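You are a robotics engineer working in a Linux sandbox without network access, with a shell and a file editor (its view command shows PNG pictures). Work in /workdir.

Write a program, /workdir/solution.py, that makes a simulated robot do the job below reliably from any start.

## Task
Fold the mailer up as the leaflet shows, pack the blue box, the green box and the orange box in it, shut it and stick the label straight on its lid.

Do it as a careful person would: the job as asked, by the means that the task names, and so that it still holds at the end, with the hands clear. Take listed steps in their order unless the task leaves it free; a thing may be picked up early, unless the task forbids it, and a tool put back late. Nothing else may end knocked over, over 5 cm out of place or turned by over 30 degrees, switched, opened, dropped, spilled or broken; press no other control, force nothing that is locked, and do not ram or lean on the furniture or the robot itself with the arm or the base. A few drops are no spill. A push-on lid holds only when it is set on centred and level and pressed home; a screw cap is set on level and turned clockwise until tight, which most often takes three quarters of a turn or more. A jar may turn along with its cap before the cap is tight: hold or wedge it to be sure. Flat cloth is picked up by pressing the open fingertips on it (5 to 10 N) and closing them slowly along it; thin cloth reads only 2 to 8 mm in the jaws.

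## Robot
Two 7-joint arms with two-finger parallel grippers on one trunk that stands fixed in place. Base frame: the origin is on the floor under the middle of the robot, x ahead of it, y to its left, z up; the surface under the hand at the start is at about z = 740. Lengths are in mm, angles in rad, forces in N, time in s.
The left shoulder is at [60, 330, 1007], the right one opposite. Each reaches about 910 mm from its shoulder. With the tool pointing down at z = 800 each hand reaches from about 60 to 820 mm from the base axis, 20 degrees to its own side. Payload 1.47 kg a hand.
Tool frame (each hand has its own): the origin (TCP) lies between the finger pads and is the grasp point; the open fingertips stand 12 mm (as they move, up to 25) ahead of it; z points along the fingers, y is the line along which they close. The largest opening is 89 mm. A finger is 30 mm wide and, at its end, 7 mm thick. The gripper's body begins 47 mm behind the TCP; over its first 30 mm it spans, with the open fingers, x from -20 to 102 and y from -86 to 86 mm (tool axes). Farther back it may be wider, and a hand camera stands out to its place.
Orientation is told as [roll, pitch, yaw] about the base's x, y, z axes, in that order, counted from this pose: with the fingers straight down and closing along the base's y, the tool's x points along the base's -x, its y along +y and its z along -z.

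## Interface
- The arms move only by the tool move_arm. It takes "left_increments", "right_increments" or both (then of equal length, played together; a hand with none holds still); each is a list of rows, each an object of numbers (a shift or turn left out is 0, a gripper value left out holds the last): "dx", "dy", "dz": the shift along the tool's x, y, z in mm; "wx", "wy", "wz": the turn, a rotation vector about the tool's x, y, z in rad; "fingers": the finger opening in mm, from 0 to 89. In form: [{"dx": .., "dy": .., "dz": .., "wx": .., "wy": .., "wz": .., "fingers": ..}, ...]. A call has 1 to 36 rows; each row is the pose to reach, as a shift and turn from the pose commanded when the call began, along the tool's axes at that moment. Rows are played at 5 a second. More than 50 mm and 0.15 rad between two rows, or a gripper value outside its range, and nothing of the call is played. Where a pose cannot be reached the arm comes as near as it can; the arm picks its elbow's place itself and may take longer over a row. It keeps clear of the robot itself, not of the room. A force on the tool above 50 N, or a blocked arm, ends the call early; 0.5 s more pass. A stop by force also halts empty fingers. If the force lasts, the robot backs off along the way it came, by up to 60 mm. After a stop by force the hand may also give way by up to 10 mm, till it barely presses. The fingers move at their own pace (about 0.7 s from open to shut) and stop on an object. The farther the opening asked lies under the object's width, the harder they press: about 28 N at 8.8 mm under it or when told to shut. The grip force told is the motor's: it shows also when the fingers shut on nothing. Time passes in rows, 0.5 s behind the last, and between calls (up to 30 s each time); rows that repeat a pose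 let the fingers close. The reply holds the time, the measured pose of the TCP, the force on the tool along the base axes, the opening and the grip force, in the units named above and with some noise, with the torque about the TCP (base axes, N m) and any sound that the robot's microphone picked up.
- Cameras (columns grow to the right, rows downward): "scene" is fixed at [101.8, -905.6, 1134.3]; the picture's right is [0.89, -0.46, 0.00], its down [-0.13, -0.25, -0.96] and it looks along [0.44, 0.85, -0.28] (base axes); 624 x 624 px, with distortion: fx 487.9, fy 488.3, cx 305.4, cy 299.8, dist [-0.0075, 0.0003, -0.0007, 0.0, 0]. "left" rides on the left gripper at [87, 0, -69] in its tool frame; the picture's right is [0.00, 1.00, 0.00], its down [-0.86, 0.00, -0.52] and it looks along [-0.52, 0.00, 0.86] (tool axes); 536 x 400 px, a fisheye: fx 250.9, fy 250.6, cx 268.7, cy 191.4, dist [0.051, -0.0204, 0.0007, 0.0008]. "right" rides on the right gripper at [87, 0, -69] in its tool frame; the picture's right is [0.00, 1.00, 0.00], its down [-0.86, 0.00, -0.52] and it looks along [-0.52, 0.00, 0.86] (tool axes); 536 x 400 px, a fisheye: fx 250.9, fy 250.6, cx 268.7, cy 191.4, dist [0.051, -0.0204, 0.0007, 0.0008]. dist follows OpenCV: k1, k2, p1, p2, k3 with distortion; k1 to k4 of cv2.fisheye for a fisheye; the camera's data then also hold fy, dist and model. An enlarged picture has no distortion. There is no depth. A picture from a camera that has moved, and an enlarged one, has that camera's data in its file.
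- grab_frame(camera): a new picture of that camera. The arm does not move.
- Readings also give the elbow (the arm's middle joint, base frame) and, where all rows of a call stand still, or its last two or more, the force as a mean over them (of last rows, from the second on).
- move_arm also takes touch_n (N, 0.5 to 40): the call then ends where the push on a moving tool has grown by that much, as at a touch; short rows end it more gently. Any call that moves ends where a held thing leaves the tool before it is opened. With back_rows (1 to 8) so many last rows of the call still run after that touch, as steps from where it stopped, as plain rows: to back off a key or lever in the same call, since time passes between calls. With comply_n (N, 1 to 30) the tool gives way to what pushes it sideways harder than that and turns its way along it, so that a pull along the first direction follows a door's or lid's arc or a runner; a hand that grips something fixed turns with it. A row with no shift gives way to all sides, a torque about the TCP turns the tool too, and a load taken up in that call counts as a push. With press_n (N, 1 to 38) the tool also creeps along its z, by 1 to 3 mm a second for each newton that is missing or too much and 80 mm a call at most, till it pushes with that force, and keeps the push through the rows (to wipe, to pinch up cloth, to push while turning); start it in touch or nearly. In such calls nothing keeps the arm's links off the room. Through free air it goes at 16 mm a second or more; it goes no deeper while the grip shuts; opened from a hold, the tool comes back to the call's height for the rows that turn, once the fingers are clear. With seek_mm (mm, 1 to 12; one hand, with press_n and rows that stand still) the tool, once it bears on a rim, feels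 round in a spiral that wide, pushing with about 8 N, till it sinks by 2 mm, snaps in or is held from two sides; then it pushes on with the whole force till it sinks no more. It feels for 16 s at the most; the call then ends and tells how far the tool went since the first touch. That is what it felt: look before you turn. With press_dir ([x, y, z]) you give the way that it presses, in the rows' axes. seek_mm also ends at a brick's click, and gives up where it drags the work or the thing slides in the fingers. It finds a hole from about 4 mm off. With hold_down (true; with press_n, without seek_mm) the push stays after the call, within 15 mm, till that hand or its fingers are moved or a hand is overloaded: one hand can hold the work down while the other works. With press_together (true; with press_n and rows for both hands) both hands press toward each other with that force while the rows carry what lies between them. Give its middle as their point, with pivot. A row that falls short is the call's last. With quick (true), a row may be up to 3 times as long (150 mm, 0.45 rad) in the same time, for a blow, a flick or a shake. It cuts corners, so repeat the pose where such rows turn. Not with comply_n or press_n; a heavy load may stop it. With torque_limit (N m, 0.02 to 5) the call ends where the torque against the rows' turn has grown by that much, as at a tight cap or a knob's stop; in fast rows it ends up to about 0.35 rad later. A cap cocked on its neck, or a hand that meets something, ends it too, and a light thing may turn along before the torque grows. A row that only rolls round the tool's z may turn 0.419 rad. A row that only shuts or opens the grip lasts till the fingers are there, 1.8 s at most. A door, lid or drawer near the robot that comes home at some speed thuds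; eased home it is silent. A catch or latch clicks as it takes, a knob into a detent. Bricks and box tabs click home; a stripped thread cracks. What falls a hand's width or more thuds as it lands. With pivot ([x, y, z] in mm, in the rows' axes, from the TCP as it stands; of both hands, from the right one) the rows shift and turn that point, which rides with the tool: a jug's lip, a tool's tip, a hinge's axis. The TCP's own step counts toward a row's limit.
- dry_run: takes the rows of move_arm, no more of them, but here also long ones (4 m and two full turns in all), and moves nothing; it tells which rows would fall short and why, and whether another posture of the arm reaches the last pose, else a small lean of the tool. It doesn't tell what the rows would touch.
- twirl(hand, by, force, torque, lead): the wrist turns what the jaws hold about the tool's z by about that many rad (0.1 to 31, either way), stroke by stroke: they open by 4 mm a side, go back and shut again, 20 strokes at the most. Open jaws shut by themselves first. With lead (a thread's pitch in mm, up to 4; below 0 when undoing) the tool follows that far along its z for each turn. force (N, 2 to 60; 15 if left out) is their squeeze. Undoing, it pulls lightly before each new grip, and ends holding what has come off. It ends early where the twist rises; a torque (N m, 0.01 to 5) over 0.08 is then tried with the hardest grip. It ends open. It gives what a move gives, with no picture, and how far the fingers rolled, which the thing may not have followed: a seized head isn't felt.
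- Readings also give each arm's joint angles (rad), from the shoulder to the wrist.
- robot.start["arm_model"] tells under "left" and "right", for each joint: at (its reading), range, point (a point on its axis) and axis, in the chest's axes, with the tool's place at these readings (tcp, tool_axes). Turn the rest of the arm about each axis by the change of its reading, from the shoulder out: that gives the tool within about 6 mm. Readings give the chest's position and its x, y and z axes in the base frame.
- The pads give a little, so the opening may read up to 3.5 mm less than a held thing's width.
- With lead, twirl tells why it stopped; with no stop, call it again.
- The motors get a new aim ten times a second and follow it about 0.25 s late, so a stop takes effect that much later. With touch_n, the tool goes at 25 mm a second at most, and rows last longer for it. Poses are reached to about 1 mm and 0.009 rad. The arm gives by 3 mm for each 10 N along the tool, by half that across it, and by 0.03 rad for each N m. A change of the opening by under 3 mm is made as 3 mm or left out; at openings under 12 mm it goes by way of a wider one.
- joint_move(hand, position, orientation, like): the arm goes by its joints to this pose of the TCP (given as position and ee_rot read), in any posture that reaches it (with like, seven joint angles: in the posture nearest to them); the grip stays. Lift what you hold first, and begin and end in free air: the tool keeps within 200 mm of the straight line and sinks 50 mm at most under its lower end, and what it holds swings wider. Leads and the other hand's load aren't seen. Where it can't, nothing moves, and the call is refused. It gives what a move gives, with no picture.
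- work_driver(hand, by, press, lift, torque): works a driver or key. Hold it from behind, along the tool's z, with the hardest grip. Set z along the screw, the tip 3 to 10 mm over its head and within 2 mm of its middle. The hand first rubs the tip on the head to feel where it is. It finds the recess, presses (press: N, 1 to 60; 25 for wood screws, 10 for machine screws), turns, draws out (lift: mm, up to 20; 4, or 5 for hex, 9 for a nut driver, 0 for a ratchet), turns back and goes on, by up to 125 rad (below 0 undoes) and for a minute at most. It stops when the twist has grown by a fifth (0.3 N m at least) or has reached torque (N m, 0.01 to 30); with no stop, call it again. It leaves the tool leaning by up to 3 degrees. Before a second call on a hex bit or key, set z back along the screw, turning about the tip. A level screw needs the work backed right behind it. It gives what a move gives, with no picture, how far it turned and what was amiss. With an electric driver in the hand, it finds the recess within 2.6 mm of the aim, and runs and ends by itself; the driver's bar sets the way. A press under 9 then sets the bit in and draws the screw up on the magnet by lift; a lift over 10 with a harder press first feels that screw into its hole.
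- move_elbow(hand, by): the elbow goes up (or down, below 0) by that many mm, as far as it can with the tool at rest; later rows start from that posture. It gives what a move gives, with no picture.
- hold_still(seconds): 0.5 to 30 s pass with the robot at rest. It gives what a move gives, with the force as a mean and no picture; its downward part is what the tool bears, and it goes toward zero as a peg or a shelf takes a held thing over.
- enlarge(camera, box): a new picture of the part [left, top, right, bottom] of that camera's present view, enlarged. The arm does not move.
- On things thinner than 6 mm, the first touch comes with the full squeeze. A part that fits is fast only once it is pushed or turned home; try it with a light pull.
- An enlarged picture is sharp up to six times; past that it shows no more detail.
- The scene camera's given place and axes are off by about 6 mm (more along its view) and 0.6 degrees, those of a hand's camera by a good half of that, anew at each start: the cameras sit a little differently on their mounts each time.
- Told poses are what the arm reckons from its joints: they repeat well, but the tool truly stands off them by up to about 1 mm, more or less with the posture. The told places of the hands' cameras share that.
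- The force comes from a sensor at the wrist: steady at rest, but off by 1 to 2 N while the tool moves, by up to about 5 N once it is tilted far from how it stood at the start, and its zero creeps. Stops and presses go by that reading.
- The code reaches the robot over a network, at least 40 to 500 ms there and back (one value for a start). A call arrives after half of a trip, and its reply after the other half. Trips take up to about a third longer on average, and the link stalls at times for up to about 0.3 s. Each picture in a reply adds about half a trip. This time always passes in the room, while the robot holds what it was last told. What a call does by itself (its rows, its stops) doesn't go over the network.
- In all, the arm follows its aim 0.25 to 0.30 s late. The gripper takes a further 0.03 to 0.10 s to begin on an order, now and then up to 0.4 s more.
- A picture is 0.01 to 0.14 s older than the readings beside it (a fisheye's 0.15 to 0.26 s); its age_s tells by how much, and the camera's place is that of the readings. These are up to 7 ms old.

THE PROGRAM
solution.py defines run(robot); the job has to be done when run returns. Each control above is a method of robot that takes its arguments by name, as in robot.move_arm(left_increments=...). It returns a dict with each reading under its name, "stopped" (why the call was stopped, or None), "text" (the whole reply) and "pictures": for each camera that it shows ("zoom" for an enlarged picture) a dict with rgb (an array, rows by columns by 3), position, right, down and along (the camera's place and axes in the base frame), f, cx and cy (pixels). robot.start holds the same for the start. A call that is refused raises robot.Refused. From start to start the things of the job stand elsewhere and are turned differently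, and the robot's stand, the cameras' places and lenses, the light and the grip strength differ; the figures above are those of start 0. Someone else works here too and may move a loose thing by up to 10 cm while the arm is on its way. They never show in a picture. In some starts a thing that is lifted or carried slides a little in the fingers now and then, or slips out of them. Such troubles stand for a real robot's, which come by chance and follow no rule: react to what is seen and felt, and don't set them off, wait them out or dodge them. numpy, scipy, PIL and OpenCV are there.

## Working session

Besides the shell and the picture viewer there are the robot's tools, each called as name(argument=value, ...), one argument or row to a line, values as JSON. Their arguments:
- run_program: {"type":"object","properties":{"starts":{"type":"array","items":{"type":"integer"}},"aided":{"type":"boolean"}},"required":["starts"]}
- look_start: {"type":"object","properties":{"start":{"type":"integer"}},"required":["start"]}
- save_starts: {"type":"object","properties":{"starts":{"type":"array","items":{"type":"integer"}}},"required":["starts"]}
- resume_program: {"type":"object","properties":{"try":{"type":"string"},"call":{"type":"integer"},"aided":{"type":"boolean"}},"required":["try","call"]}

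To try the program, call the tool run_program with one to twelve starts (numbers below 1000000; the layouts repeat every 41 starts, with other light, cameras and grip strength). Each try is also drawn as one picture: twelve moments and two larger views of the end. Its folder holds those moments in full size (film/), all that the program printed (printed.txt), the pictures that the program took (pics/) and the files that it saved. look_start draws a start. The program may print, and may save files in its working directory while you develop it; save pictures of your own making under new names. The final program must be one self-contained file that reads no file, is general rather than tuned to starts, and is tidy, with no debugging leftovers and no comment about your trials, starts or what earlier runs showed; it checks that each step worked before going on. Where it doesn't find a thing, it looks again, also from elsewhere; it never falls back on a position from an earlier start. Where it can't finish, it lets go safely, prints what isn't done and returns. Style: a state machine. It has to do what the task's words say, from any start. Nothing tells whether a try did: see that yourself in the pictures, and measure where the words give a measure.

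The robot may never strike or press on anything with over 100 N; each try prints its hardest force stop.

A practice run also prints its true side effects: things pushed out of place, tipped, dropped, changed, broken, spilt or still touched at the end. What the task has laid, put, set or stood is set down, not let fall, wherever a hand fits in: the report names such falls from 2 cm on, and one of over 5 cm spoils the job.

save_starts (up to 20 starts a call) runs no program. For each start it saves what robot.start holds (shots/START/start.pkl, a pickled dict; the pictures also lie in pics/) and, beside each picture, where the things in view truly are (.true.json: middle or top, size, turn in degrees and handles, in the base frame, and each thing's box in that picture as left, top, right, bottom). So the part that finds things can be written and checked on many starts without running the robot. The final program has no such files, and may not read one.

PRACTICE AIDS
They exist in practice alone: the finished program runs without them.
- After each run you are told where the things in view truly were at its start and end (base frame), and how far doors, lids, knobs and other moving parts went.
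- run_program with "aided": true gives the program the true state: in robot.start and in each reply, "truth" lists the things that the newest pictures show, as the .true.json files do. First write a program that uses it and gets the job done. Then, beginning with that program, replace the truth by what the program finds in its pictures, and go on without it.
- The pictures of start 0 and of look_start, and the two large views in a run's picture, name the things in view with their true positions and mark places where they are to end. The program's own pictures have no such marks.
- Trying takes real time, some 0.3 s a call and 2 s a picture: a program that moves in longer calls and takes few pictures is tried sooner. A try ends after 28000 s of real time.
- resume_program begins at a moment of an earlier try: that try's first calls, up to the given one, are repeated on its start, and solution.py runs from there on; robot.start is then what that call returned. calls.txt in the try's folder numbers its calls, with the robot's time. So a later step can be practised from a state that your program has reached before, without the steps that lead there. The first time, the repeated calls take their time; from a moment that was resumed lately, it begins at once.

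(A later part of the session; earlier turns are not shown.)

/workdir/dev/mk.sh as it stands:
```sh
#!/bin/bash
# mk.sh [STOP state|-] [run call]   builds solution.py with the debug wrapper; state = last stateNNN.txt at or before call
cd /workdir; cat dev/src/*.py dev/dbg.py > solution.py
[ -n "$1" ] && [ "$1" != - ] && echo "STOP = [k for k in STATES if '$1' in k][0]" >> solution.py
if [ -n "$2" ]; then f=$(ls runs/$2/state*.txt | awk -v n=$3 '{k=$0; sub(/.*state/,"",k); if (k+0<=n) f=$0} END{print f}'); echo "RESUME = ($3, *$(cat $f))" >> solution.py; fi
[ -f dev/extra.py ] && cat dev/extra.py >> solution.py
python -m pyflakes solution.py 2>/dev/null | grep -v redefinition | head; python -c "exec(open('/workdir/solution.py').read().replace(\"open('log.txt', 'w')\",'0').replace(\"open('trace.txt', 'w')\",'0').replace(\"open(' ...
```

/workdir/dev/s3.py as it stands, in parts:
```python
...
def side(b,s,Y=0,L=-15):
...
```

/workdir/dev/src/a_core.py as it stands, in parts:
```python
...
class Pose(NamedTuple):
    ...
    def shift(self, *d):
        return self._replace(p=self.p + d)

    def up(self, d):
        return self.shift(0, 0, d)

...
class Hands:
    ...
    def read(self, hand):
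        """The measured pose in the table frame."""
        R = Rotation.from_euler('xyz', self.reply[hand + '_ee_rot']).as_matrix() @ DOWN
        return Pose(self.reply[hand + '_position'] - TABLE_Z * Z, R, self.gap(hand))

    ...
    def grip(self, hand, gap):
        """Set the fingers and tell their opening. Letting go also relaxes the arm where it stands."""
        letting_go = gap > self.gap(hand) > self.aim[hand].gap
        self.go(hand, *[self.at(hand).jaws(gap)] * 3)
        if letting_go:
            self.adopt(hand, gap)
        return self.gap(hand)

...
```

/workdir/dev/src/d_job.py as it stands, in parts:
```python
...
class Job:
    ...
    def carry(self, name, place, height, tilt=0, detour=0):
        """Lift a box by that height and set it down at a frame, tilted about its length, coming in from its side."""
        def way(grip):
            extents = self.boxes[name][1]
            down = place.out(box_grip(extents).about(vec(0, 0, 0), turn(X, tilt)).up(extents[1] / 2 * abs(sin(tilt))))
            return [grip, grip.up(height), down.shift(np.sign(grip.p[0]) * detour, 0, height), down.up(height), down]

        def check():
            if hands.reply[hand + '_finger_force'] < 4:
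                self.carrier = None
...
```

run_program(
  starts=[0,3,21,12],
  aided=true,
)

```text
start 0: the program ran to its end; ended at 159 s after 81 calls; force stops 0; side effects: none; picture: runs/067_start0/film.png
truly, at the start (base frame, mm): mailer middle [548.0, 49.0, 741.0], turned -75.0 degrees; blue box middle [349.0, 196.0, 748.0], turned -137.0 degrees; mailer inside top [551.0, 50.0, 743.0], turned -75.0 degrees; green box middle [393.0, 336.0, 748.0], turned 143.0 degrees; orange box middle [633.0, 289.0, 748.0], turned -100.0 degrees; label middle [330.0, -302.0, 800.0], turned -73.0 degrees; mailer right front ear middle [495.0, -82.0, 741.0], turned to -0.0 degrees (shut 90.0, open 0.0); mailer right outer wall middle [582.0, -75.0, 741.0], turned to -0.0 degrees (shut 90.0, open 0.0); mailer front wall middle [464.0, 26.0, 741.0], turned to 0.0 degrees (shut 90.0, open 0.0); mailer right wall top middle [592.0, -113.0, 741.0], turned to -0.0 degrees (shut 90.0, open 0.0); label feeder middle [376.0, -288.0, 775.0], turned -73.0 degrees; mailer right inner wall middle [602.0, -149.0, 741.0], turned to -0.0 degrees (shut 90.0, open 0.0); mailer left inner wall middle [493.0, 248.0, 741.0], turned to -0.0 degrees (shut 90.0, open 0.0); mailer right back ear middle [660.0, -37.0, 741.0], turned to 0.0 degrees (shut 90.0, open 0.0); mailer left wall top middle [503.0, 211.0, 741.0], turned to -0.0 degrees (shut 90.0, open 0.0); mailer left front ear middle [435.0, 135.0, 741.0], turned to -0.0 degrees (shut 90.0, open 0.0)
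truly, at the end (base frame, mm): mailer middle [548.0, 49.0, 741.0], turned -75.0 degrees; blue box middle [700.0, 310.0, 748.0], turned 0.0 degrees; mailer inside top [551.0, 50.0, 743.0], turned -75.0 degrees; green box middle [598.0, 391.0, 748.0], turned 0.0 degrees; orange box middle [598.0, 319.0, 748.0], turned -180.0 degrees; label middle [330.0, -302.0, 800.0], turned -73.0 degrees; mailer left lid wing middle [685.0, 199.0, 741.0], turned to 0.0 degrees (shut 90.0, open 0.0); mailer left back ear middle [600.0, 180.0, 741.0], turned to 0.0 degrees (shut 90.0, open 0.0); mailer left inner wall middle [493.0, 248.0, 741.0], turned to -0.0 degrees (shut 90.0, open 0.0); mailer left wall top middle [503.0, 211.0, 741.0], turned to -0.0 degrees (shut 90.0, open 0.0); mailer lid middle [714.0, 94.0, 741.0], turned to -0.0 degrees (shut 90.0, open 0.0); mailer left outer wall middle [514.0, 174.0, 741.0], turned to -0.0 degrees (shut 90.0, open 0.0); mailer tuck flap middle [793.0, 116.0, 741.0], turned to -0.0 degrees (shut 90.0, open 0.0); mailer back wall middle [632.0, 72.0, 741.0], turned to -0.0 degrees (shut 90.0, open 0.0); mailer left front ear middle [435.0, 135.0, 741.0], turned to -0.0 degrees (shut 90.0, open 0.0); mailer right lid wing middle [742.0, -10.0, 741.0], turned to 0.0 degrees (shut 90.0, open 0.0)
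truly, parts that move: mailer right front ear turns from 90 (shut) to 0 (open) degrees: -0 at the start, -0 to -0 on the way, -0 at the end; mailer right outer wall turns from 90 (shut) to 0 (open) degrees: -0 at the start, -0 to -0 on the way, -0 at the end; mailer front wall turns from 90 (shut) to 0 (open) degrees: 0 at the start, 0 to 0 on the way, 0 at the end; mailer right wall top turns from 90 (shut) to 0 (open) degrees: -0 at the start, -0 to -0 on the way, -0 at the end; mailer right inner wall turns from 90 (shut) to 0 (open) degrees: -0 at the start, -0 to -0 on the way, -0 at the end; mailer left inner wall turns from 90 (shut) to 0 (open) degrees: -0 at the start, -0 to -0 on the way, -0 at the end; mailer right back ear turns from 90 (shut) to 0 (open) degrees: 0 at the start, 0 to 0 on the way, 0 at the end; mailer left wall top turns from 90 (shut) to 0 (open) degrees: -0 at the start, -0 to -0 on the way, -0 at the end

start 3: the program ran to its end; ended at 182 s after 99 calls; force stops 0; side effects: none; picture: runs/067_start3/film.png
truly, at the start (base frame, mm): mailer middle [378.0, -86.0, 741.0], turned -112.0 degrees; blue box middle [590.0, 234.0, 748.0], turned -171.0 degrees; mailer inside top [382.0, -87.0, 743.0], turned -112.0 degrees; green box middle [375.0, 220.0, 748.0], turned -152.0 degrees; orange box middle [395.0, 314.0, 748.0], turned 23.0 degrees; label middle [566.0, -365.0, 800.0], turned -68.0 degrees; mailer back wall middle [459.0, -118.0, 741.0], turned to -0.0 degrees (shut 90.0, open 0.0); mailer lid middle [538.0, -150.0, 741.0], turned to -0.0 degrees (shut 90.0, open 0.0); mailer right back ear middle [416.0, -222.0, 741.0], turned to 0.0 degrees (shut 90.0, open 0.0); mailer left inner wall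 middle [455.0, 105.0, 741.0], turned to -0.0 degrees (shut 90.0, open 0.0); mailer left back ear middle [500.0, -13.0, 741.0], turned to 0.0 degrees (shut 90.0, open 0.0); mailer right lid wing middle [497.0, -250.0, 741.0], turned to 0.0 degrees (shut 90.0, open 0.0); mailer right outer wall middle [330.0, -206.0, 741.0], turned to -0.0 degrees (shut 90.0, open 0.0); mailer left wall top middle [441.0, 70.0, 741.0], turned to -0.0 degrees (shut 90.0, open 0.0); mailer left lid wing middle [578.0, -50.0, 741.0], turned to 0.0 degrees (shut 90.0, open 0.0); mailer left outer wall middle [426.0, 34.0, 741.0], turned to -0.0 degrees (shut 90.0, open 0.0)
truly, at the end (base frame, mm): mailer middle [378.0, -86.0, 741.0], turned -112.0 degrees; blue box middle [599.0, 300.0, 748.0], turned 0.0 degrees; mailer inside top [382.0, -87.0, 743.0], turned -112.0 degrees; green box middle [718.0, 299.0, 748.0], turned 0.0 degrees; orange box middle [599.0, 371.0, 748.0], turned -180.0 degrees; label middle [566.0, -365.0, 800.0], turned -68.0 degrees; mailer left inner wall middle [455.0, 105.0, 741.0], turned to -0.0 degrees (shut 90.0, open 0.0); mailer left wall top middle [441.0, 70.0, 741.0], turned to -0.0 degrees (shut 90.0, open 0.0); mailer right inner wall middle [301.0, -277.0, 741.0], turned to -0.0 degrees (shut 90.0, open 0.0); mailer left lid wing middle [578.0, -50.0, 741.0], turned to 0.0 degrees (shut 90.0, open 0.0); mailer left back ear middle [500.0, -13.0, 741.0], turned to 0.0 degrees (shut 90.0, open 0.0); mailer right wall top middle [316.0, -242.0, 741.0], turned to -0.0 degrees (shut 90.0, open 0.0); mailer left outer wall middle [426.0, 34.0, 741.0], turned to -0.0 degrees (shut 90.0, open 0.0); mailer right back ear middle [416.0, -222.0, 741.0],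 turned to 0.0 degrees (shut 90.0, open 0.0); mailer right outer wall middle [330.0, -206.0, 741.0], turned to -0.0 degrees (shut 90.0, open 0.0); mailer right lid wing middle [497.0, -250.0, 741.0], turned to 0.0 degrees (shut 90.0, open 0.0)
truly, parts that move: mailer back wall turns from 90 (shut) to 0 (open) degrees: -0 at the start, -0 to -0 on the way, -0 at the end; mailer lid turns from 90 (shut) to 0 (open) degrees: -0 at the start, -0 to -0 on the way, -0 at the end; mailer right back ear turns from 90 (shut) to 0 (open) degrees: 0 at the start, 0 to 0 on the way, 0 at the end; mailer left inner wall turns from 90 (shut) to 0 (open) degrees: -0 at the start, -0 to -0 on the way, -0 at the end; mailer left back ear turns from 90 (shut) to 0 (open) degrees: 0 at the start, 0 to 0 on the way, 0 at the end; mailer right lid wing turns from 90 (shut) to 0 (open) degrees: 0 at the start, 0 to 0 on the way, 0 at the end; mailer right outer wall turns from 90 (shut) to 0 (open) degrees: -0 at the start, -0 to -0 on the way, -0 at the end; mailer left wall top turns from 90 (shut) to 0 (open) degrees: -0 at the start, -0 to -0 on the way, -0 at the end
Trying to make room: the green box has slipped from the fingers.

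start 21: the program ran to its end; ended at 162 s after 90 calls; force stops 0; side effects: none; picture: runs/067_start21/film.png
truly, at the start (base frame, mm): mailer middle [416.0, -112.0, 741.0], turned -47.0 degrees; blue box middle [472.0, 352.0, 748.0], turned -2.0 degrees; mailer inside top [419.0, -109.0, 743.0], turned -47.0 degrees; green box middle [419.0, 200.0, 748.0], turned 15.0 degrees; orange box middle [285.0, 176.0, 748.0], turned 37.0 degrees; label middle [290.0, -414.0, 800.0], turned -105.0 degrees; mailer right outer wall middle [504.0, -207.0, 741.0], turned to -0.0 degrees (shut 90.0, open 0.0); mailer front wall middle [352.0, -171.0, 741.0], turned to 0.0 degrees (shut 90.0, open 0.0); mailer back wall middle [480.0, -53.0, 741.0], turned to -0.0 degrees (shut 90.0, open 0.0); mailer right front ear middle [430.0, -253.0, 741.0], turned to -0.0 degrees (shut 90.0, open 0.0); mailer right back ear middle [555.0, -137.0, 741.0], turned to 0.0 degrees (shut 90.0, open 0.0); mailer right wall top middle [530.0, -236.0, 741.0], turned to -0.0 degrees (shut 90.0, open 0.0); mailer right inner wall middle [556.0, -263.0, 741.0], turned to -0.0 degrees (shut 90.0, open 0.0); mailer left lid wing middle [469.0, 84.0, 741.0], turned to 0.0 degrees (shut 90.0, open 0.0); mailer left outer wall middle [329.0, -17.0, 741.0], turned to -0.0 degrees (shut 90.0, open 0.0); mailer left front ear middle [277.0, -87.0, 741.0], turned to -0.0 degrees (shut 90.0, open 0.0)
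truly, at the end (base frame, mm): mailer middle [416.0, -112.0, 741.0], turned -47.0 degrees; blue box middle [598.0, 300.0, 748.0], turned 180.0 degrees; mailer inside top [419.0, -109.0, 743.0], turned -47.0 degrees; green box middle [600.0, 369.0, 748.0], turned 180.0 degrees; orange box middle [720.0, 300.0, 748.0], turned -180.0 degrees; label middle [290.0, -414.0, 800.0], turned -105.0 degrees; mailer tuck flap middle [603.0, 60.0, 741.0], turned to -0.0 degrees (shut 90.0, open 0.0); label feeder middle [336.0, -427.0, 775.0], turned -105.0 degrees; mailer left lid wing middle [469.0, 84.0, 741.0], turned to 0.0 degrees (shut 90.0, open 0.0); mailer lid middle [543.0, 5.0, 741.0], turned to -0.0 degrees (shut 90.0, open 0.0); mailer right front ear middle [430.0, -253.0, 741.0], turned to -0.0 degrees (shut 90.0, open 0.0); mailer right lid wing middle [616.0, -75.0, 741.0], turned to 0.0 degrees (shut 90.0, open 0.0); mailer left back ear middle [403.0, 29.0, 741.0], turned to 0.0 degrees (shut 90.0, open 0.0); mailer back wall middle [480.0, -53.0, 741.0], turned to -0.0 degrees (shut 90.0, open 0.0); mailer front wall middle [352.0, -171.0, 741.0], turned to 0.0 degrees (shut 90.0, open 0.0); mailer right inner wall middle [556.0, -263.0, 741.0], turned to -0.0 degrees (shut 90.0, open 0.0)
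truly, parts that move: mailer right outer wall turns from 90 (shut) to 0 (open) degrees: -0 at the start, -0 to -0 on the way, -0 at the end; mailer front wall turns from 90 (shut) to 0 (open) degrees: 0 at the start, 0 to 0 on the way, 0 at the end; mailer back wall turns from 90 (shut) to 0 (open) degrees: -0 at the start, -0 to -0 on the way, -0 at the end; mailer right front ear turns from 90 (shut) to 0 (open) degrees: -0 at the start, -0 to -0 on the way, -0 at the end; mailer right back ear turns from 90 (shut) to 0 (open) degrees: 0 at the start, 0 to 0 on the way, 0 at the end; mailer right wall top turns from 90 (shut) to 0 (open) degrees: -0 at the start, -0 to -0 on the way, -0 at the end; mailer right inner wall turns from 90 (shut) to 0 (open) degrees: -0 at the start, -0 to -0 on the way, -0 at the end; mailer left lid wing turns from 90 (shut) to 0 (open) degrees: 0 at the start, 0 to 0 on the way, 0 at the end

start 12: the program ran to its end; ended at 178 s after 90 calls; force stops 0; side effects: none; picture: runs/067_start12/film.png
truly, at the start (base frame, mm): mailer middle [434.0, 20.0, 741.0], turned -87.0 degrees; blue box middle [360.0, 339.0, 748.0], turned -10.0 degrees; mailer inside top [438.0, 20.0, 743.0], turned -87.0 degrees; green box middle [389.0, 405.0, 748.0], turned 3.0 degrees; orange box middle [527.0, 235.0, 748.0], turned -66.0 degrees; label middle [474.0, -331.0, 800.0], turned -63.0 degrees; mailer left inner wall middle [422.0, 225.0, 741.0], turned to -0.0 degrees (shut 90.0, open 0.0); mailer left wall top middle [424.0, 187.0, 741.0], turned to -0.0 degrees (shut 90.0, open 0.0); mailer left outer wall middle [427.0, 149.0, 741.0], turned to -0.0 degrees (shut 90.0, open 0.0); mailer left back ear middle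 [513.0, 137.0, 741.0], turned to 0.0 degrees (shut 90.0, open 0.0); mailer left front ear middle [342.0, 128.0, 741.0], turned to -0.0 degrees (shut 90.0, open 0.0); mailer left lid wing middle [599.0, 137.0, 741.0], turned to 0.0 degrees (shut 90.0, open 0.0); mailer right front ear middle [354.0, -98.0, 741.0], turned to -0.0 degrees (shut 90.0, open 0.0); mailer right outer wall middle [441.0, -109.0, 741.0], turned to -0.0 degrees (shut 90.0, open 0.0); mailer back wall middle [521.0, 25.0, 741.0], turned to -0.0 degrees (shut 90.0, open 0.0); mailer front wall middle [347.0, 15.0, 741.0], turned to 0.0 degrees (shut 90.0, open 0.0)
truly, at the end (base frame, mm): mailer middle [434.0, 20.0, 741.0], turned -87.0 degrees; blue box middle [700.0, 301.0, 748.0], turned -180.0 degrees; mailer inside top [438.0, 20.0, 743.0], turned -87.0 degrees; green box middle [599.0, 369.0, 748.0], turned 180.0 degrees; orange box middle [599.0, 299.0, 748.0], turned 0.0 degrees; label middle [474.0, -331.0, 800.0], turned -63.0 degrees; mailer left lid wing middle [599.0, 137.0, 741.0], turned to 0.0 degrees (shut 90.0, open 0.0); mailer left back ear middle [513.0, 137.0, 741.0], turned to 0.0 degrees (shut 90.0, open 0.0); mailer tuck flap middle [687.0, 34.0, 741.0], turned to -0.0 degrees (shut 90.0, open 0.0); mailer left inner wall middle [422.0, 225.0, 741.0], turned to -0.0 degrees (shut 90.0, open 0.0); mailer lid middle [606.0, 29.0, 741.0], turned to -0.0 degrees (shut 90.0, open 0.0); mailer left wall top middle [424.0, 187.0, 741.0], turned to -0.0 degrees (shut 90.0, open 0.0); mailer left outer wall middle [427.0, 149.0, 741.0], turned to -0.0 degrees (shut 90.0, open 0.0); mailer back wall middle [521.0, 25.0, 741.0], turned to -0.0 degrees (shut 90.0, open 0.0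); label feeder middle [517.0, -309.0, 775.0], turned -63.0 degrees; mailer left front ear middle [342.0, 128.0, 741.0], turned to -0.0 degrees (shut 90.0, open 0.0)
truly, parts that move: mailer left inner wall turns from 90 (shut) to 0 (open) degrees: -0 at the start, -0 to -0 on the way, -0 at the end; mailer left wall top turns from 90 (shut) to 0 (open) degrees: -0 at the start, -0 to -0 on the way, -0 at the end; mailer left outer wall turns from 90 (shut) to 0 (open) degrees: -0 at the start, -0 to -0 on the way, -0 at the end; mailer left back ear turns from 90 (shut) to 0 (open) degrees: 0 at the start, 0 to 0 on the way, 0 at the end; mailer left front ear turns from 90 (shut) to 0 (open) degrees: -0 at the start, -0 to -0 on the way, -0 at the end; mailer left lid wing turns from 90 (shut) to 0 (open) degrees: 0 at the start, 0 to 0 on the way, 0 at the end; mailer right front ear turns from 90 (shut) to 0 (open) degrees: -0 at the start, -0 to -0 on the way, -0 at the end; mailer right outer wall turns from 90 (shut) to 0 (open) degrees: -0 at the start, -0 to -0 on the way, -0 at the end
```

```bash
cd /workdir && for s in 0 3 21 12; do echo == $s; grep "## box" runs/067_start$s/trace.txt | cut -c4-90 | paste - - | cut -c1-170; done; grep -B14 -A6 "slipped" runs/067_start3/trace.txt | cut -c1-140
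```

```text
== 0
box #31 green True [-1.2, -1.4, -0.7] cam z315 [393, 336, 143]	box #31 orange True [-1.5, 0.4, 2.2] cam z315 [633, 289, -100]
box #31 blue True [-1.2, -0.1, -0.7] cam z315 [349, 196, -137]	box #35 orange True [-2.3, -0.0, 0.7] cam z185 [633, 289, -100]
box #38 orange True [-2.1, -0.3, 0.7] cam z120 [633, 289, -100]	box #52 green True [0.4, -0.3, -0.1] cam z185 [393, 336, 143]
box #55 green True [0.5, -0.5, 0.7] cam z120 [393, 336, 143]	box #69 blue True [-0.4, -0.1, -0.8] cam z184 [349, 196, -137]
box #72 blue True [-0.6, 0.0, -0.5] cam z121 [349, 196, -137]	
== 3
box #32 green True [-2.5, -0.8, -1.2] cam z363 [375, 220, -152]	box #32 orange True [3.1, 1.6, -0.3] cam z363 [395, 314, 23]
box #32 blue True [-4.5, -2.6, -0.6] cam z363 [590, 234, -171]	box #36 blue True [1.2, -0.5, -0.7] cam z184 [590, 234, -171]
box #39 blue True [1.8, -0.2, -0.5] cam z121 [590, 234, -171]	box #53 orange True [-1.1, -0.0, -0.4] cam z185 [395, 314, 23]
box #56 orange True [-1.6, -0.4, -0.5] cam z120 [395, 314, 23]	box #70 green True [1.8, -0.4, -0.9] cam z185 [375, 220, -152]
box #73 green True [2.2, -0.0, -0.2] cam z121 [375, 220, -152]	box #87 green True [1.3, 0.7, 0.7] cam z185 [385, 222, -147]
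box #90 green True [1.9, 1.1, 0.6] cam z120 [385, 222, -147]	
== 21
box #32 green True [2.3, 1.5, 0.7] cam z360 [419, 200, 15]	box #32 orange True [2.5, -1.1, 1.3] cam z360 [285, 176, 37]
box #32 blue True [2.2, 2.1, -0.2] cam z360 [472, 352, -2]	box #36 blue True [-1.1, 0.9, 0.3] cam z185 [472, 352, -2]
box #39 blue True [-1.6, 1.1, 0.9] cam z121 [539, 421, 4]	box #44 blue True [-1.3, 0.0, -0.2] cam z185 [539, 421, 4]
box #47 blue True [-1.7, -0.0, 0.3] cam z120 [539, 421, 4]	box #61 green True [-1.2, 0.6, 1.0] cam z185 [419, 200, 15]
box #64 green True [-1.3, 0.5, -1.1] cam z120 [419, 200, 15]	box #78 orange True [-1.3, -0.5, -0.1] cam z185 [285, 176, 37]
box #81 orange True [-1.6, -0.3, 0.1] cam z120 [285, 176, 37]	
== 12
box #31 green True [2.1, 3.1, -0.9] cam z405 [389, 405, 3]	box #31 orange True [-0.6, 1.9, -1.3] cam z405 [527, 235, -66]
box #31 blue True [1.1, 1.9, 0.4] cam z405 [360, 339, -10]	box #44 orange True [0.2, 1.3, -0.5] cam z184 [527, 235, -66]
box #47 orange True [1.0, 1.4, -0.6] cam z120 [527, 235, -66]	box #61 green True [-0.8, 1.8, -0.1] cam z185 [389, 405, 3]
box #64 green True [-1.3, 1.9, -0.1] cam z121 [389, 405, 3]	box #78 blue True [-0.8, 1.1, 0.3] cam z185 [360, 339, -10]
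box #81 blue True [-1.3, 0.8, 0.9] cam z121 [360, 339, -10]	
#67 t131 j approach:1327 l* p[381.4, 223.8, 319.7] F[0, 0, 0] g45.2/0 r p[340.5, -450.1, 340.0] F[0, 0, 0] g88.7/0 [0.8, -0.4, -0.5, 2.1, -0
#68 t133 m approach:1327 l* p[381.4, 224.6, 135.1] F[0, 0, 0] g88.4/0 r p[340.4, -450.1, 340.0] F[0, 0, 0] g88.7/0
#69 t134 m view:1122 l* p[381.4, 224.8, 135.2] F[0, 0, 0] g88.4/0 r p[340.5, -450.1, 339.9] F[0, 0, 0] g88.7/0
## box #70 green True [1.8, -0.4, -0.9] cam z185 [375, 220, -152]
#71 t135 m approach:1330 l* p[377.8, 221.6, 70.3] F[0, 0, 0] g88.4/0 r p[340.5, -450.1, 339.9] F[0, 0, 0] g88.7/0
#72 t136 m view:1122 l* p[377.7, 221.5, 70.4] F[0, 0, 0] g88.4/0 r p[340.5, -450.1, 339.9] F[0, 0, 0] g88.7/0
## box #73 green True [2.2, -0.0, -0.2] cam z121 [375, 220, -152]
#74 t137 m carry:1350 l* p[377.8, 221.6, 55.3] F[0, 0, 0] g55.6/0 r p[340.5, -450.1, 340.0] F[0, 0, 0] g88.7/0
#75 t139 m carry:1351 l* p[377.9, 221.3, 30.6] F[0, 0, 0] g55.6/0 r p[340.5, -450.1, 340.0] F[0, 0, 0] g88.7/0
#76 t141 m carry:1351 l* p[377.8, 221.2, 30.5] F[0, 0, 0] g39.6/10 r p[340.5, -450.1, 340.0] F[0, 0, 0] g88.7/0
#77 t142 m carry:1356 l* p[378.2, 221.4, 60.1] F[0, 0, 0] g39.6/10 r p[340.5, -450.1, 340.0] F[0, 0, 0] g88.7/0
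#78 t143 m carry:1356 l* p[435.2, 234.3, 60.0] F[0, 0, 0] g36.0/0 r p[340.6, -450.2, 339.9] F[0, 0, 0] g88.7/0 stopped in row 5 (left hand):
#79 t149 m carry:1356 l* p[715.4, 300.0, 60.0] F[0, 0, 0] g36.0/0 r* p[340.5, -450.1, 340.0] F[0, 0, 0] g88.7/0
## make room #65-79 t149 F0  [378, -86, -112]
## PRINT Trying to make room: the green box has slipped from the fingers.
#80 t150 m let_go:1262 l p[715.3, 300.0, 60.1] F[0, 0, 0] g36.0/0 r* p[340.5, -450.1, 339.9] F[0, 0, 0] g88.7/0
#81 t151 m release:1246 l* p[715.3, 300.1, 60.0] F[0, 0, 0] g56.0/0 r p[340.5, -450.1, 339.9] F[0, 0, 0] g88.7/0
#82 t152 m release:1247 l* p[706.5, 300.1, 99.6] F[0, 0, 0] g56.0/0 r p[340.5, -450.1, 340.0] F[0, 0, 0] g88.7/0
#83 t154 m let_go:1262 l* p[706.8, 299.7, 320.9] F[0, 0, 0] g56.3/0 r p[340.4, -450.1, 340.0] F[0, 0, 0] g88.7/0
#84 t158 j approach:1327 l* p[376.9, 221.4, 319.8] F[0, 0, 0] g56.0/0 r p[340.5, -450.0, 339.9] F[0, 0, 0] g88.7/0 [0.8, -0.4, -0.5, 2.1, -0
#85 t160 m approach:1327 l* p[378.4, 221.2, 135.4] F[0, 0, 0] g88.7/0 r p[340.5, -450.1, 339.9] F[0, 0, 0] g88.7/0
```

```bash
cd /workdir && python - <<'E'
f='dev/src/d_job.py'; s=open(f).read()
a="return [grip, grip.up(height), down.shift("; assert a in s
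s=s.replace(a,"return [grip, grip.up(30), down.shift(")
s=s.replace('"""Lift a box by that height and set it down at a frame, tilted about its length, coming in from its side."""','"""Set a box down at a frame, tilted about its length, coming in from its side at that height."""')
open(f,'w').write(s)
E
dev/mk.sh -
```

```text
(no output)
```

run_program(
  starts=[4,11,12,13,14,15,16,17,18,19,20,22],
  aided=true,
)

```text
start 4: the program ran to its end; ended at 1289 s after 644 calls; force stops 0; side effects: sp label is still touched; picture: runs/068_start4/film.png
truly, at the start (base frame, mm): mailer middle [456.0, 66.0, 741.0], turned -86.0 degrees; blue box middle [428.0, 402.0, 748.0], turned -52.0 degrees; mailer inside top [460.0, 66.0, 743.0], turned -86.0 degrees; green box middle [547.0, 429.0, 748.0], turned 31.0 degrees; orange box middle [612.0, 286.0, 748.0], turned -41.0 degrees; label middle [445.0, -289.0, 800.0], turned -123.0 degrees; mailer right outer wall middle [464.0, -63.0, 741.0], turned to -0.0 degrees (shut 90.0, open 0.0); mailer right wall top middle [467.0, -102.0, 741.0], turned to -0.0 degrees (shut 90.0, open 0.0); mailer right front ear middle [378.0, -53.0, 741.0], turned to -0.0 degrees (shut 90.0, open 0.0); mailer right back ear middle [549.0, -41.0, 741.0], turned to 0.0 degrees (shut 90.0, open 0.0); mailer right inner wall middle [470.0, -140.0, 741.0], turned to -0.0 degrees (shut 90.0, open 0.0); mailer front wall middle [369.0, 60.0, 741.0], turned to 0.0 degrees (shut 90.0, open 0.0); mailer back wall middle [542.0, 72.0, 741.0], turned to -0.0 degrees (shut 90.0, open 0.0); mailer right lid wing middle [634.0, -30.0, 741.0], turned to 0.0 degrees (shut 90.0, open 0.0); mailer lid middle [628.0, 77.0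, 741.0], turned to -0.0 degrees (shut 90.0, open 0.0); mailer left front ear middle [363.0, 172.0, 741.0], turned to -0.0 degrees (shut 90.0, open 0.0)
truly, at the end (base frame, mm): mailer middle [461.0, 31.0, 741.0], turned -90.0 degrees; label middle [422.0, -275.0, 892.0], turned -122.0 degrees; label feeder middle [486.0, -315.0, 775.0], turned -123.0 degrees; mailer right wall top middle [461.0, -60.0, 813.0], turned to 86.6 degrees (shut 90.0, open 0.0); mailer right outer wall middle [461.0, -63.0, 777.0], turned to 89.6 degrees (shut 90.0, open 0.0); mailer right inner wall middle [461.0, -56.0, 778.0], turned to 92.9 degrees (shut 90.0, open 0.0); mailer lid middle [461.0, 31.0, 810.0], turned to 91.5 degrees (shut 90.0, open 0.0); mailer front wall middle [409.0, 30.0, 777.0], turned to 89.3 degrees (shut 90.0, open 0.0); mailer tuck flap middle [412.0, 30.0, 776.0], turned to 88.1 degrees (shut 90.0, open 0.0); mailer back wall middle [512.0, 31.0, 777.0], turned to 91.1 degrees (shut 90.0, open 0.0); mailer leaflet middle [727.0, -310.0, 873.0], turned -101.0 degrees; mailer left wall top middle [460.0, 121.0, 813.0], turned to 88.7 degrees (shut 90.0, open 0.0); mailer left lid wing middle [463.0, 112.0, 784.0], turned to 92.2 degrees (shut 90.0, open 0.0); mailer left front ear middle [431.0, 120.0, 776.0], turned to 89.5 degrees (shut 90.0, open 0.0); mailer left outer wall middle [460.0, 124.0, 777.0], turned to 89.6 degrees (shut 90.0, open 0.0)
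truly, parts that move: mailer right outer wall turns from 90 (shut) to 0 (open) degrees: -0 at the start, -0 to 90.3 on the way, 89.6 at the end; mailer right wall top turns from 90 (shut) to 0 (open) degrees: -0 at the start, -0 to 89.5 on the way, 86.6 at the end; mailer right front ear turns from 90 (shut) to 0 (open) degrees: -0 at the start, -8.1 to 159.4 on the way, 89.5 at the end; mailer right back ear turns from 90 (shut) to 0 (open) degrees: 0 at the start, 0 to 166.3 on the way, 89.8 at the end; mailer right inner wall turns from 90 (shut) to 0 (open) degrees: -0 at the start, -0 to 109.5 on the way, 92.9 at the end; mailer front wall turns from 90 (shut) to 0 (open) degrees: 0 at the start, 0 to 139 on the way, 89.3 at the end; mailer back wall turns from 90 (shut) to 0 (open) degrees: -0 at the start, -0.1 to 91.1 on the way, 91.1 at the end; mailer right lid wing turns from 90 (shut) to 0 (open) degrees: 0 at the start, 0 to 165 on the way, 93.4 at the end
Trying to make room: the green box has slipped from the fingers.

start 11: the program ran to its end; ended at 1394 s after 640 calls; force stops 0; side effects: sp label is still touched; picture: runs/068_start11/film.png
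truly, at the start (base frame, mm): mailer middle [508.0, -95.0, 741.0], turned 7.0 degrees; blue box middle [458.0, 331.0, 748.0], turned 53.0 degrees; mailer inside top [507.0, -91.0, 743.0], turned 7.0 degrees; green box middle [637.0, 228.0, 748.0], turned 162.0 degrees; orange box middle [336.0, 358.0, 748.0], turned -50.0 degrees; label middle [434.0, -390.0, 800.0], turned -90.0 degrees; mailer tuck flap middle [475.0, 157.0, 741.0], turned to -0.0 degrees (shut 90.0, open 0.0); mailer left outer wall middle [380.0, -112.0, 741.0], turned to -0.0 degrees (shut 90.0, open 0.0); mailer left front ear middle [407.0, -195.0, 741.0], turned to -0.0 degrees (shut 90.0, open 0.0); mailer front wall middle [519.0, -181.0, 741.0], turned to 0.0 degrees (shut 90.0, open 0.0); mailer left wall top middle [342.0, -117.0, 741.0], turned to -0.0 degrees (shut 90.0, open 0.0); mailer left back ear middle [385.0, -25.0, 741.0], turned to 0.0 degrees (shut 90.0, open 0.0); mailer back wall middle [497.0, -9.0, 741.0], turned to -0.0 degrees (shut 90.0, open 0.0); mailer left inner wall middle [304.0, -122.0, 741.0], turned to -0.0 degrees (shut 90.0, open 0.0); mailer lid middle [486.0, 76.0, 741.0], turned to -0.0 degrees (shut 90.0, open 0.0); mailer right lid wing middle [593.0, 89.0, 741.0], turned to 0.0 degrees (shut 90.0, open 0.0)
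truly, at the end (base frame, mm): label middle [407.0, -390.0, 893.0], turned -90.0 degrees; label feeder middle [482.0, -390.0, 775.0], turned -90.0 degrees; mailer right wall top middle [465.0, -60.0, 813.0], turned to 80.1 degrees (shut 90.0, open 0.0); mailer right outer wall middle [465.0, -63.0, 777.0], turned to 89.7 degrees (shut 90.0, open 0.0); mailer right inner wall middle [465.0, -56.0, 779.0], turned to 99.2 degrees (shut 90.0, open 0.0); mailer left wall top middle [460.0, 121.0, 813.0], turned to 87.3 degrees (shut 90.0, open 0.0)
truly, parts that move: mailer tuck flap turns from 90 (shut) to 0 (open) degrees: -0 at the start, -36 to 116.7 on the way, 88.1 at the end; mailer left outer wall turns from 90 (shut) to 0 (open) degrees: -0 at the start, -0 to 90.4 on the way, 89.6 at the end; mailer left front ear turns from 90 (shut) to 0 (open) degrees: -0 at the start, -5.7 to 159.8 on the way, 89.5 at the end; mailer front wall turns from 90 (shut) to 0 (open) degrees: 0 at the start, 0 to 137.8 on the way, 89.3 at the end; mailer left wall top turns from 90 (shut) to 0 (open) degrees: -0 at the start, -0 to 90.5 on the way, 87.3 at the end; mailer left back ear turns from 90 (shut) to 0 (open) degrees: 0 at the start, 0 to 167.4 on the way, 89.5 at the end; mailer back wall turns from 90 (shut) to 0 (open) degrees: -0 at the start, -0.1 to 91 on the way, 91 at the end; mailer left inner wall turns from 90 (shut) to 0 (open) degrees: -0 at the start, -0 to 109.5 on the way, 92.1 at the end

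start 12: the program ran to its end; ended at 1388 s after 640 calls; force stops 0; side effects: sp label is still touched; picture: runs/068_start12/film.png
truly, at the start (base frame, mm): mailer middle [434.0, 20.0, 741.0], turned -87.0 degrees; blue box middle [360.0, 339.0, 748.0], turned -10.0 degrees; mailer inside top [438.0, 20.0, 743.0], turned -87.0 degrees; green box middle [389.0, 405.0, 748.0], turned 3.0 degrees; orange box middle [527.0, 235.0, 748.0], turned -66.0 degrees; label middle [474.0, -331.0, 800.0], turned -63.0 degrees; mailer left inner wall middle [422.0, 225.0, 741.0], turned to -0.0 degrees (shut 90.0, open 0.0); mailer left wall top middle [424.0, 187.0, 741.0], turned to -0.0 degrees (shut 90.0, open 0.0); mailer left outer wall middle [427.0, 149.0, 741.0], turned to -0.0 degrees (shut 90.0, open 0.0); mailer left back ear middle [513.0, 137.0, 741.0], turned to 0.0 degrees (shut 90.0, open 0.0); mailer left front ear middle [342.0, 128.0, 741.0], turned to -0.0 degrees (shut 90.0, open 0.0); mailer left lid wing middle [599.0, 137.0, 741.0], turned to 0.0 degrees (shut 90.0, open 0.0); mailer right front ear middle [354.0, -98.0, 741.0], turned to -0.0 degrees (shut 90.0, open 0.0); mailer right outer wall middle [441.0, -109.0, 741.0], turned to -0.0 degrees (shut 90.0, open 0.0); mailer back wall middle [521.0, 25.0, 741.0], turned to -0.0 degrees (shut 90.0, open 0.0); mailer front wall middle [347.0, 15.0, 741.0], turned to 0.0 degrees (shut 90.0, open 0.0)
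truly, at the end (base frame, mm): mailer middle [458.0, 30.0, 741.0], turned -90.0 degrees; label middle [450.0, -344.0, 892.0], turned -62.0 degrees; label feeder middle [517.0, -309.0, 775.0], turned -63.0 degrees; mailer right wall top middle [458.0, -60.0, 813.0], turned to 88.5 degrees (shut 90.0, open 0.0); mailer right outer wall middle [458.0, -64.0, 777.0], turned to 89.6 degrees (shut 90.0, open 0.0); mailer right inner wall middle [458.0, -57.0, 778.0], turned to 90.9 degrees (shut 90.0, open 0.0); mailer right lid wing middle [460.0, -50.0, 784.0], turned to 94.5 degrees (shut 90.0, open 0.0); mailer leaflet middle [784.0, -339.0, 873.0], turned -85.0 degrees; mailer lid middle [459.0, 30.0, 810.0], turned to 91.5 degrees (shut 90.0, open 0.0); mailer front wall middle [406.0, 30.0, 777.0], turned to 89.3 degrees (shut 90.0, open 0.0); mailer tuck flap middle [409.0, 30.0, 776.0], turned to 88.1 degrees (shut 90.0, open 0.0); mailer back wall middle [509.0, 29.0, 777.0], turned to 91.1 degrees (shut 90.0, open 0.0); mailer left wall top middle [459.0, 120.0, 813.0], turned to 87.8 degrees (shut 90.0, open 0.0)
truly, parts that move: mailer left inner wall turns from 90 (shut) to 0 (open) degrees: -0 at the start, -0 to 109.3 on the way, 91.6 at the end; mailer left wall top turns from 90 (shut) to 0 (open) degrees: -0 at the start, -0.1 to 90.5 on the way, 87.8 at the end; mailer left outer wall turns from 90 (shut) to 0 (open) degrees: -0 at the start, -0 to 90.3 on the way, 89.6 at the end; mailer left back ear turns from 90 (shut) to 0 (open) degrees: 0 at the start, 0 to 165.3 on the way, 89.5 at the end; mailer left front ear turns from 90 (shut) to 0 (open) degrees: -0 at the start, -9.4 to 157.6 on the way, 89.5 at the end; mailer left lid wing turns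 from 90 (shut) to 0 (open) degrees: 0 at the start, 0 to 169 on the way, 96 at the end; mailer right front ear turns from 90 (shut) to 0 (open) degrees: -0 at the start, -9.4 to 162.1 on the way, 89.7 at the end; mailer right outer wall turns from 90 (shut) to 0 (open) degrees: -0 at the start, -0 to 90.4 on the way, 89.6 at the end

start 13: the program ran to its end; ended at 1044 s after 513 calls; force stops 0; side effects: none; picture: runs/068_start13/film.png
truly, at the start (base frame, mm): mailer middle [358.0, -124.0, 741.0], turned -96.0 degrees; blue box middle [284.0, 173.0, 748.0], turned -155.0 degrees; mailer inside top [362.0, -124.0, 743.0], turned -96.0 degrees; green box middle [402.0, 187.0, 748.0], turned -128.0 degrees; orange box middle [609.0, 102.0, 748.0], turned -82.0 degrees; label middle [464.0, -349.0, 800.0], turned -117.0 degrees; mailer right back ear middle [430.0, -245.0, 741.0], turned to 0.0 degrees (shut 90.0, open 0.0); mailer back wall middle [444.0, -133.0, 741.0], turned to -0.0 degrees (shut 90.0, open 0.0); mailer right lid wing middle [516.0, -250.0, 741.0], turned to 0.0 degrees (shut 90.0, open 0.0); mailer lid middle [529.0, -143.0, 741.0], turned to -0.0 degrees (shut 90.0, open 0.0); mailer right outer wall middle [343.0, -252.0, 741.0], turned to -0.0 degrees (shut 90.0, open 0.0); label feeder middle [507.0, -371.0, 775.0], turned -117.0 degrees; mailer tuck flap middle [610.0, -152.0, 741.0], turned to -0.0 degrees (shut 90.0, open 0.0); mailer right wall top middle [339.0, -290.0, 741.0], turned to -0.0 degrees (shut 90.0, open 0.0); mailer left back ear middle [455.0, -21.0, 741.0], turned to 0.0 degrees (shut 90.0, open 0.0); mailer left lid wing middle [540.0, -35.0, 741.0], turned to 0.0 degrees (shut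 90.0, open 0.0)
truly, at the end (base frame, mm): mailer middle [471.0, 46.0, 741.0], turned -90.0 degrees; blue box middle [474.0, 162.0, 748.0], turned -180.0 degrees; green box middle [601.0, 369.0, 748.0], turned 0.0 degrees; orange box middle [600.0, 300.0, 748.0], turned 0.0 degrees; label middle [464.0, -349.0, 800.0], turned -117.0 degrees; mailer tuck flap middle [520.0, 46.0, 944.0], turned to 6.2 degrees (shut 90.0, open 0.0); mailer left lid wing middle [523.0, 154.0, 862.0], turned to 0.2 degrees (shut 90.0, open 0.0); mailer lid middle [523.0, 46.0, 862.0], turned to -0.1 degrees (shut 90.0, open 0.0); mailer left wall top middle [471.0, 136.0, 813.0], turned to 87.5 degrees (shut 90.0, open 0.0); mailer left inner wall middle [471.0, 132.0, 778.0], turned to 91.9 degrees (shut 90.0, open 0.0); mailer left outer wall middle [471.0, 139.0, 777.0], turned to 89.6 degrees (shut 90.0, open 0.0); mailer left front ear middle [442.0, 136.0, 776.0], turned to 89.5 degrees (shut 90.0, open 0.0); mailer right lid wing middle [523.0, -62.0, 862.0], turned to 0.4 degrees (shut 90.0, open 0.0); mailer front wall middle [419.0, 46.0, 777.0], turned to 89.5 degrees (shut 90.0, open 0.0); mailer back wall middle [523.0, 46.0, 777.0], turned to 89.7 degrees (shut 90.0, open 0.0); mailer right wall top middle [471.0, -45.0, 813.0], turned to 88.4 degrees (shut 90.0, open 0.0)
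truly, parts that move: mailer right back ear turns from 90 (shut) to 0 (open) degrees: 0 at the start, 0 to 168.2 on the way, 89.5 at the end; mailer back wall turns from 90 (shut) to 0 (open) degrees: -0 at the start, -0.1 to 89.7 on the way, 89.7 at the end; mailer right lid wing turns from 90 (shut) to 0 (open) degrees: 0 at the start, 0 to 0.6 on the way, 0.4 at the end; mailer lid turns from 90 (shut) to 0 (open) degrees: -0 at the start, -0.1 to 5.1 on the way, -0.1 at the end; mailer right outer wall turns from 90 (shut) to 0 (open) degrees: -0 at the start, -0 to 90.4 on the way, 89.6 at the end; mailer tuck flap turns from 90 (shut) to 0 (open) degrees: -0 at the start, -36 to 116.7 on the way, 6.2 at the end; mailer right wall top turns from 90 (shut) to 0 (open) degrees: -0 at the start, -0 to 90.1 on the way, 88.4 at the end; mailer left back ear turns from 90 (shut) to 0 (open) degrees: 0 at the start, 0 to 167 on the way, 89.5 at the end
Trying to pack the boxes: the blue box has slipped from the fingers.
Trying to pack the boxes: the fingers have missed the blue box.
Trying to pack the boxes: the fingers have missed the blue box.
Trying to pack the boxes: the fingers have missed the blue box.
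Not done: pack the boxes, fold in the tuck flap, fold in the right wing, fold in the left wing, shut the lid, take the label, stick the label on, inspect the label.

start 14: the program ran to its end; ended at 1377 s after 630 calls; force stops 0; side effects: sp label is still touched; picture: runs/068_start14/film.png
truly, at the start (base frame, mm): mailer middle [506.0, -58.0, 741.0], turned 160.0 degrees; blue box middle [309.0, 165.0, 748.0], turned 43.0 degrees; mailer inside top [505.0, -62.0, 743.0], turned 160.0 degrees; green box middle [341.0, 265.0, 748.0], turned 173.0 degrees; orange box middle [438.0, 203.0, 748.0], turned -98.0 degrees; label middle [384.0, -440.0, 800.0], turned -90.0 degrees; mailer back wall middle [476.0, -140.0, 741.0], turned to -0.0 degrees (shut 90.0, open 0.0); mailer lid middle [446.0, -220.0, 741.0], turned to -0.0 degrees (shut 90.0, open 0.0); mailer right front ear middle [430.0, 61.0, 741.0], turned to -0.0 degrees (shut 90.0, open 0.0); mailer right lid wing middle [345.0, -182.0, 741.0], turned to 0.0 degrees (shut 90.0, open 0.0); mailer right back ear middle [371.0, -99.0, 741.0], turned to 0.0 degrees (shut 90.0, open 0.0); mailer tuck flap middle [418.0, -297.0, 741.0], turned to -0.0 degrees (shut 90.0, open 0.0); mailer front wall middle [536.0, 23.0, 741.0], turned to 0.0 degrees (shut 90.0, open 0.0); mailer left lid wing middle [548.0, -257.0, 741.0], turned to 0.0 degrees (shut 90.0, open 0.0); mailer left back ear middle [582.0, -177.0, 741.0], turned to 0.0 degrees (shut 90.0, open 0.0); mailer right outer wall middle [385.0, -14.0, 741.0], turned to -0.0 degrees (shut 90.0, open 0.0)
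truly, at the end (base frame, mm): mailer middle [458.0, 34.0, 741.0], turned -91.0 degrees; label middle [358.0, -440.0, 893.0], turned -90.0 degrees; label feeder middle [432.0, -440.0, 775.0], turned -90.0 degrees; mailer left wall top middle [459.0, 124.0, 813.0], turned to 87.7 degrees (shut 90.0, open 0.0); mailer right wall top middle [457.0, -56.0, 813.0], turned to 84.2 degrees (shut 90.0, open 0.0); mailer right front ear middle [428.0, -56.0, 776.0], turned to 89.5 degrees (shut 90.0, open 0.0); mailer right outer wall middle [457.0, -59.0, 777.0], turned to 89.6 degrees (shut 90.0, open 0.0)
truly, parts that move: mailer back wall turns from 90 (shut) to 0 (open) degrees: -0 at the start, -0.1 to 91.1 on the way, 91.1 at the end; mailer lid turns from 90 (shut) to 0 (open) degrees: -0 at the start, -4.8 to 91.5 on the way, 91.5 at the end; mailer right front ear turns from 90 (shut) to 0 (open) degrees: -0 at the start, -6.8 to 160.8 on the way, 89.5 at the end; mailer right lid wing turns from 90 (shut) to 0 (open) degrees: 0 at the start, 0 to 167.1 on the way, 94.3 at the end; mailer right back ear turns from 90 (shut) to 0 (open) degrees: 0 at the start, 0 to 166.5 on the way, 89.8 at the end; mailer tuck flap turns from 90 (shut) to 0 (open) degrees: -0 at the start, -35.6 to 116.1 on the way, 88.1 at the end; mailer front wall turns from 90 (shut) to 0 (open) degrees: 0 at the start, 0 to 138.4 on the way, 89.3 at the end; mailer left lid wing turns from 90 (shut) to 0 (open) degrees: 0 at the start, 0 to 168.4 on the way, 94.2 at the end

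start 15: the program ran to its end; ended at 1377 s after 615 calls; force stops 0; side effects: blue box was let fall 4 cm into its place; picture: runs/068_start15/film.png
truly, at the start (base frame, mm): mailer middle [403.0, 83.0, 741.0], turned -106.0 degrees; blue box middle [614.0, 416.0, 748.0], turned 101.0 degrees; mailer inside top [407.0, 82.0, 743.0], turned -106.0 degrees; green box middle [593.0, 234.0, 748.0], turned -126.0 degrees; orange box middle [419.0, 413.0, 748.0], turned 64.0 degrees; label middle [540.0, -253.0, 800.0], turned -108.0 degrees; mailer right back ear middle [453.0, -49.0, 741.0], turned to 0.0 degrees (shut 90.0, open 0.0); mailer right lid wing middle [537.0, -69.0, 741.0], turned to 0.0 degrees (shut 90.0, open 0.0); mailer right outer wall middle [367.0, -41.0, 741.0], turned to -0.0 degrees (shut 90.0, open 0.0); mailer back wall middle [487.0, 58.0, 741.0], turned to -0.0 degrees (shut 90.0, open 0.0); mailer right wall top middle [356.0, -78.0, 741.0], turned to -0.0 degrees (shut 90.0, open 0.0); mailer lid middle [568.0, 34.0, 741.0], turned to -0.0 degrees (shut 90.0, open 0.0); mailer right inner wall middle [345.0, -114.0, 741.0], turned to -0.0 degrees (shut 90.0, open 0.0); mailer right front ear middle [289.0, -1.0, 741.0], turned to -0.0 degrees (shut 90.0, open 0.0); mailer left front ear middle [353.0, 215.0, 741.0], turned to -0.0 degrees (shut 90.0, open 0.0); mailer tuck flap middle [647.0, 11.0, 741.0], turned to -0.0 degrees (shut 90.0, open 0.0)
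truly, at the end (base frame, mm): mailer middle [459.0, 29.0, 741.0], turned -90.0 degrees; blue box middle [556.0, 357.0, 756.0], turned 66.0 degrees; mailer inside top [463.0, 29.0, 743.0], turned -90.0 degrees; green box middle [597.0, 300.0, 748.0], turned -180.0 degrees; orange box middle [709.0, 300.0, 748.0], turned 0.0 degrees; label middle [540.0, -253.0, 800.0], turned -108.0 degrees; mailer left lid wing middle [512.0, 137.0, 862.0], turned to 0.1 degrees (shut 90.0, open 0.0); mailer tuck flap middle [509.0, 29.0, 944.0], turned to 5.8 degrees (shut 90.0, open 0.0); mailer left wall top middle [459.0, 120.0, 812.0], turned to 90.5 degrees (shut 90.0, open 0.0); mailer left outer wall middle [459.0, 123.0, 777.0], turned to 89.6 degrees (shut 90.0, open 0.0); mailer left inner wall middle [459.0, 116.0, 778.0], turned to 88.9 degrees (shut 90.0, open 0.0); mailer left front ear middle [430.0, 120.0, 776.0], turned to 89.5 degrees (shut 90.0, open 0.0); mailer lid middle [511.0, 29.0, 862.0], turned to 0.3 degrees (shut 90.0, open 0.0); mailer back wall middle [511.0, 29.0, 777.0], turned to 89.3 degrees (shut 90.0, open 0.0); label feeder middle [586.0, -267.0, 775.0], turned -108.0 degrees; mailer front wall middle [407.0, 30.0, 777.0], turned to 89.3 degrees (shut 90.0, open 0.0)
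truly, parts that move: mailer right back ear turns from 90 (shut) to 0 (open) degrees: 0 at the start, 0 to 166.2 on the way, 89.5 at the end; mailer right lid wing turns from 90 (shut) to 0 (open) degrees: 0 at the start, 0 to 0.5 on the way, 0.4 at the end; mailer right outer wall turns from 90 (shut) to 0 (open) degrees: -0 at the start, -0 to 90.4 on the way, 89.6 at the end; mailer back wall turns from 90 (shut) to 0 (open) degrees: -0 at the start, -0.1 to 89.3 on the way, 89.3 at the end; mailer right wall top turns from 90 (shut) to 0 (open) degrees: -0 at the start, -0.1 to 84.4 on the way, 82.6 at the end; mailer lid turns from 90 (shut) to 0 (open) degrees: -0 at the start, -0 to 5.1 on the way, 0.3 at the end; mailer right inner wall turns from 90 (shut) to 0 (open) degrees: -0 at the start, -0 to 110.2 on the way, 96.7 at the end; mailer right front ear turns from 90 (shut) to 0 (open) degrees: -0 at the start, -6.9 to 158.5 on the way, 89.5 at the end
Trying to make room: the arm cannot reach.
Trying to pack the boxes: the blue box has slipped from the fingers.
Trying to pack the boxes: the blue box does not stay in view.
Trying to pack the boxes: the blue box does not stay in view.
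Trying to pack the boxes: the blue box does not stay in view.
Not done: pack the boxes, fold in the tuck flap, fold in the right wing, fold in the left wing, shut the lid, take the label, stick the label on, inspect the label.

start 16: the program ran to its end; ended at 1417 s after 660 calls; force stops 0; side effects: sp label is still touched; picture: runs/068_start16/film.png
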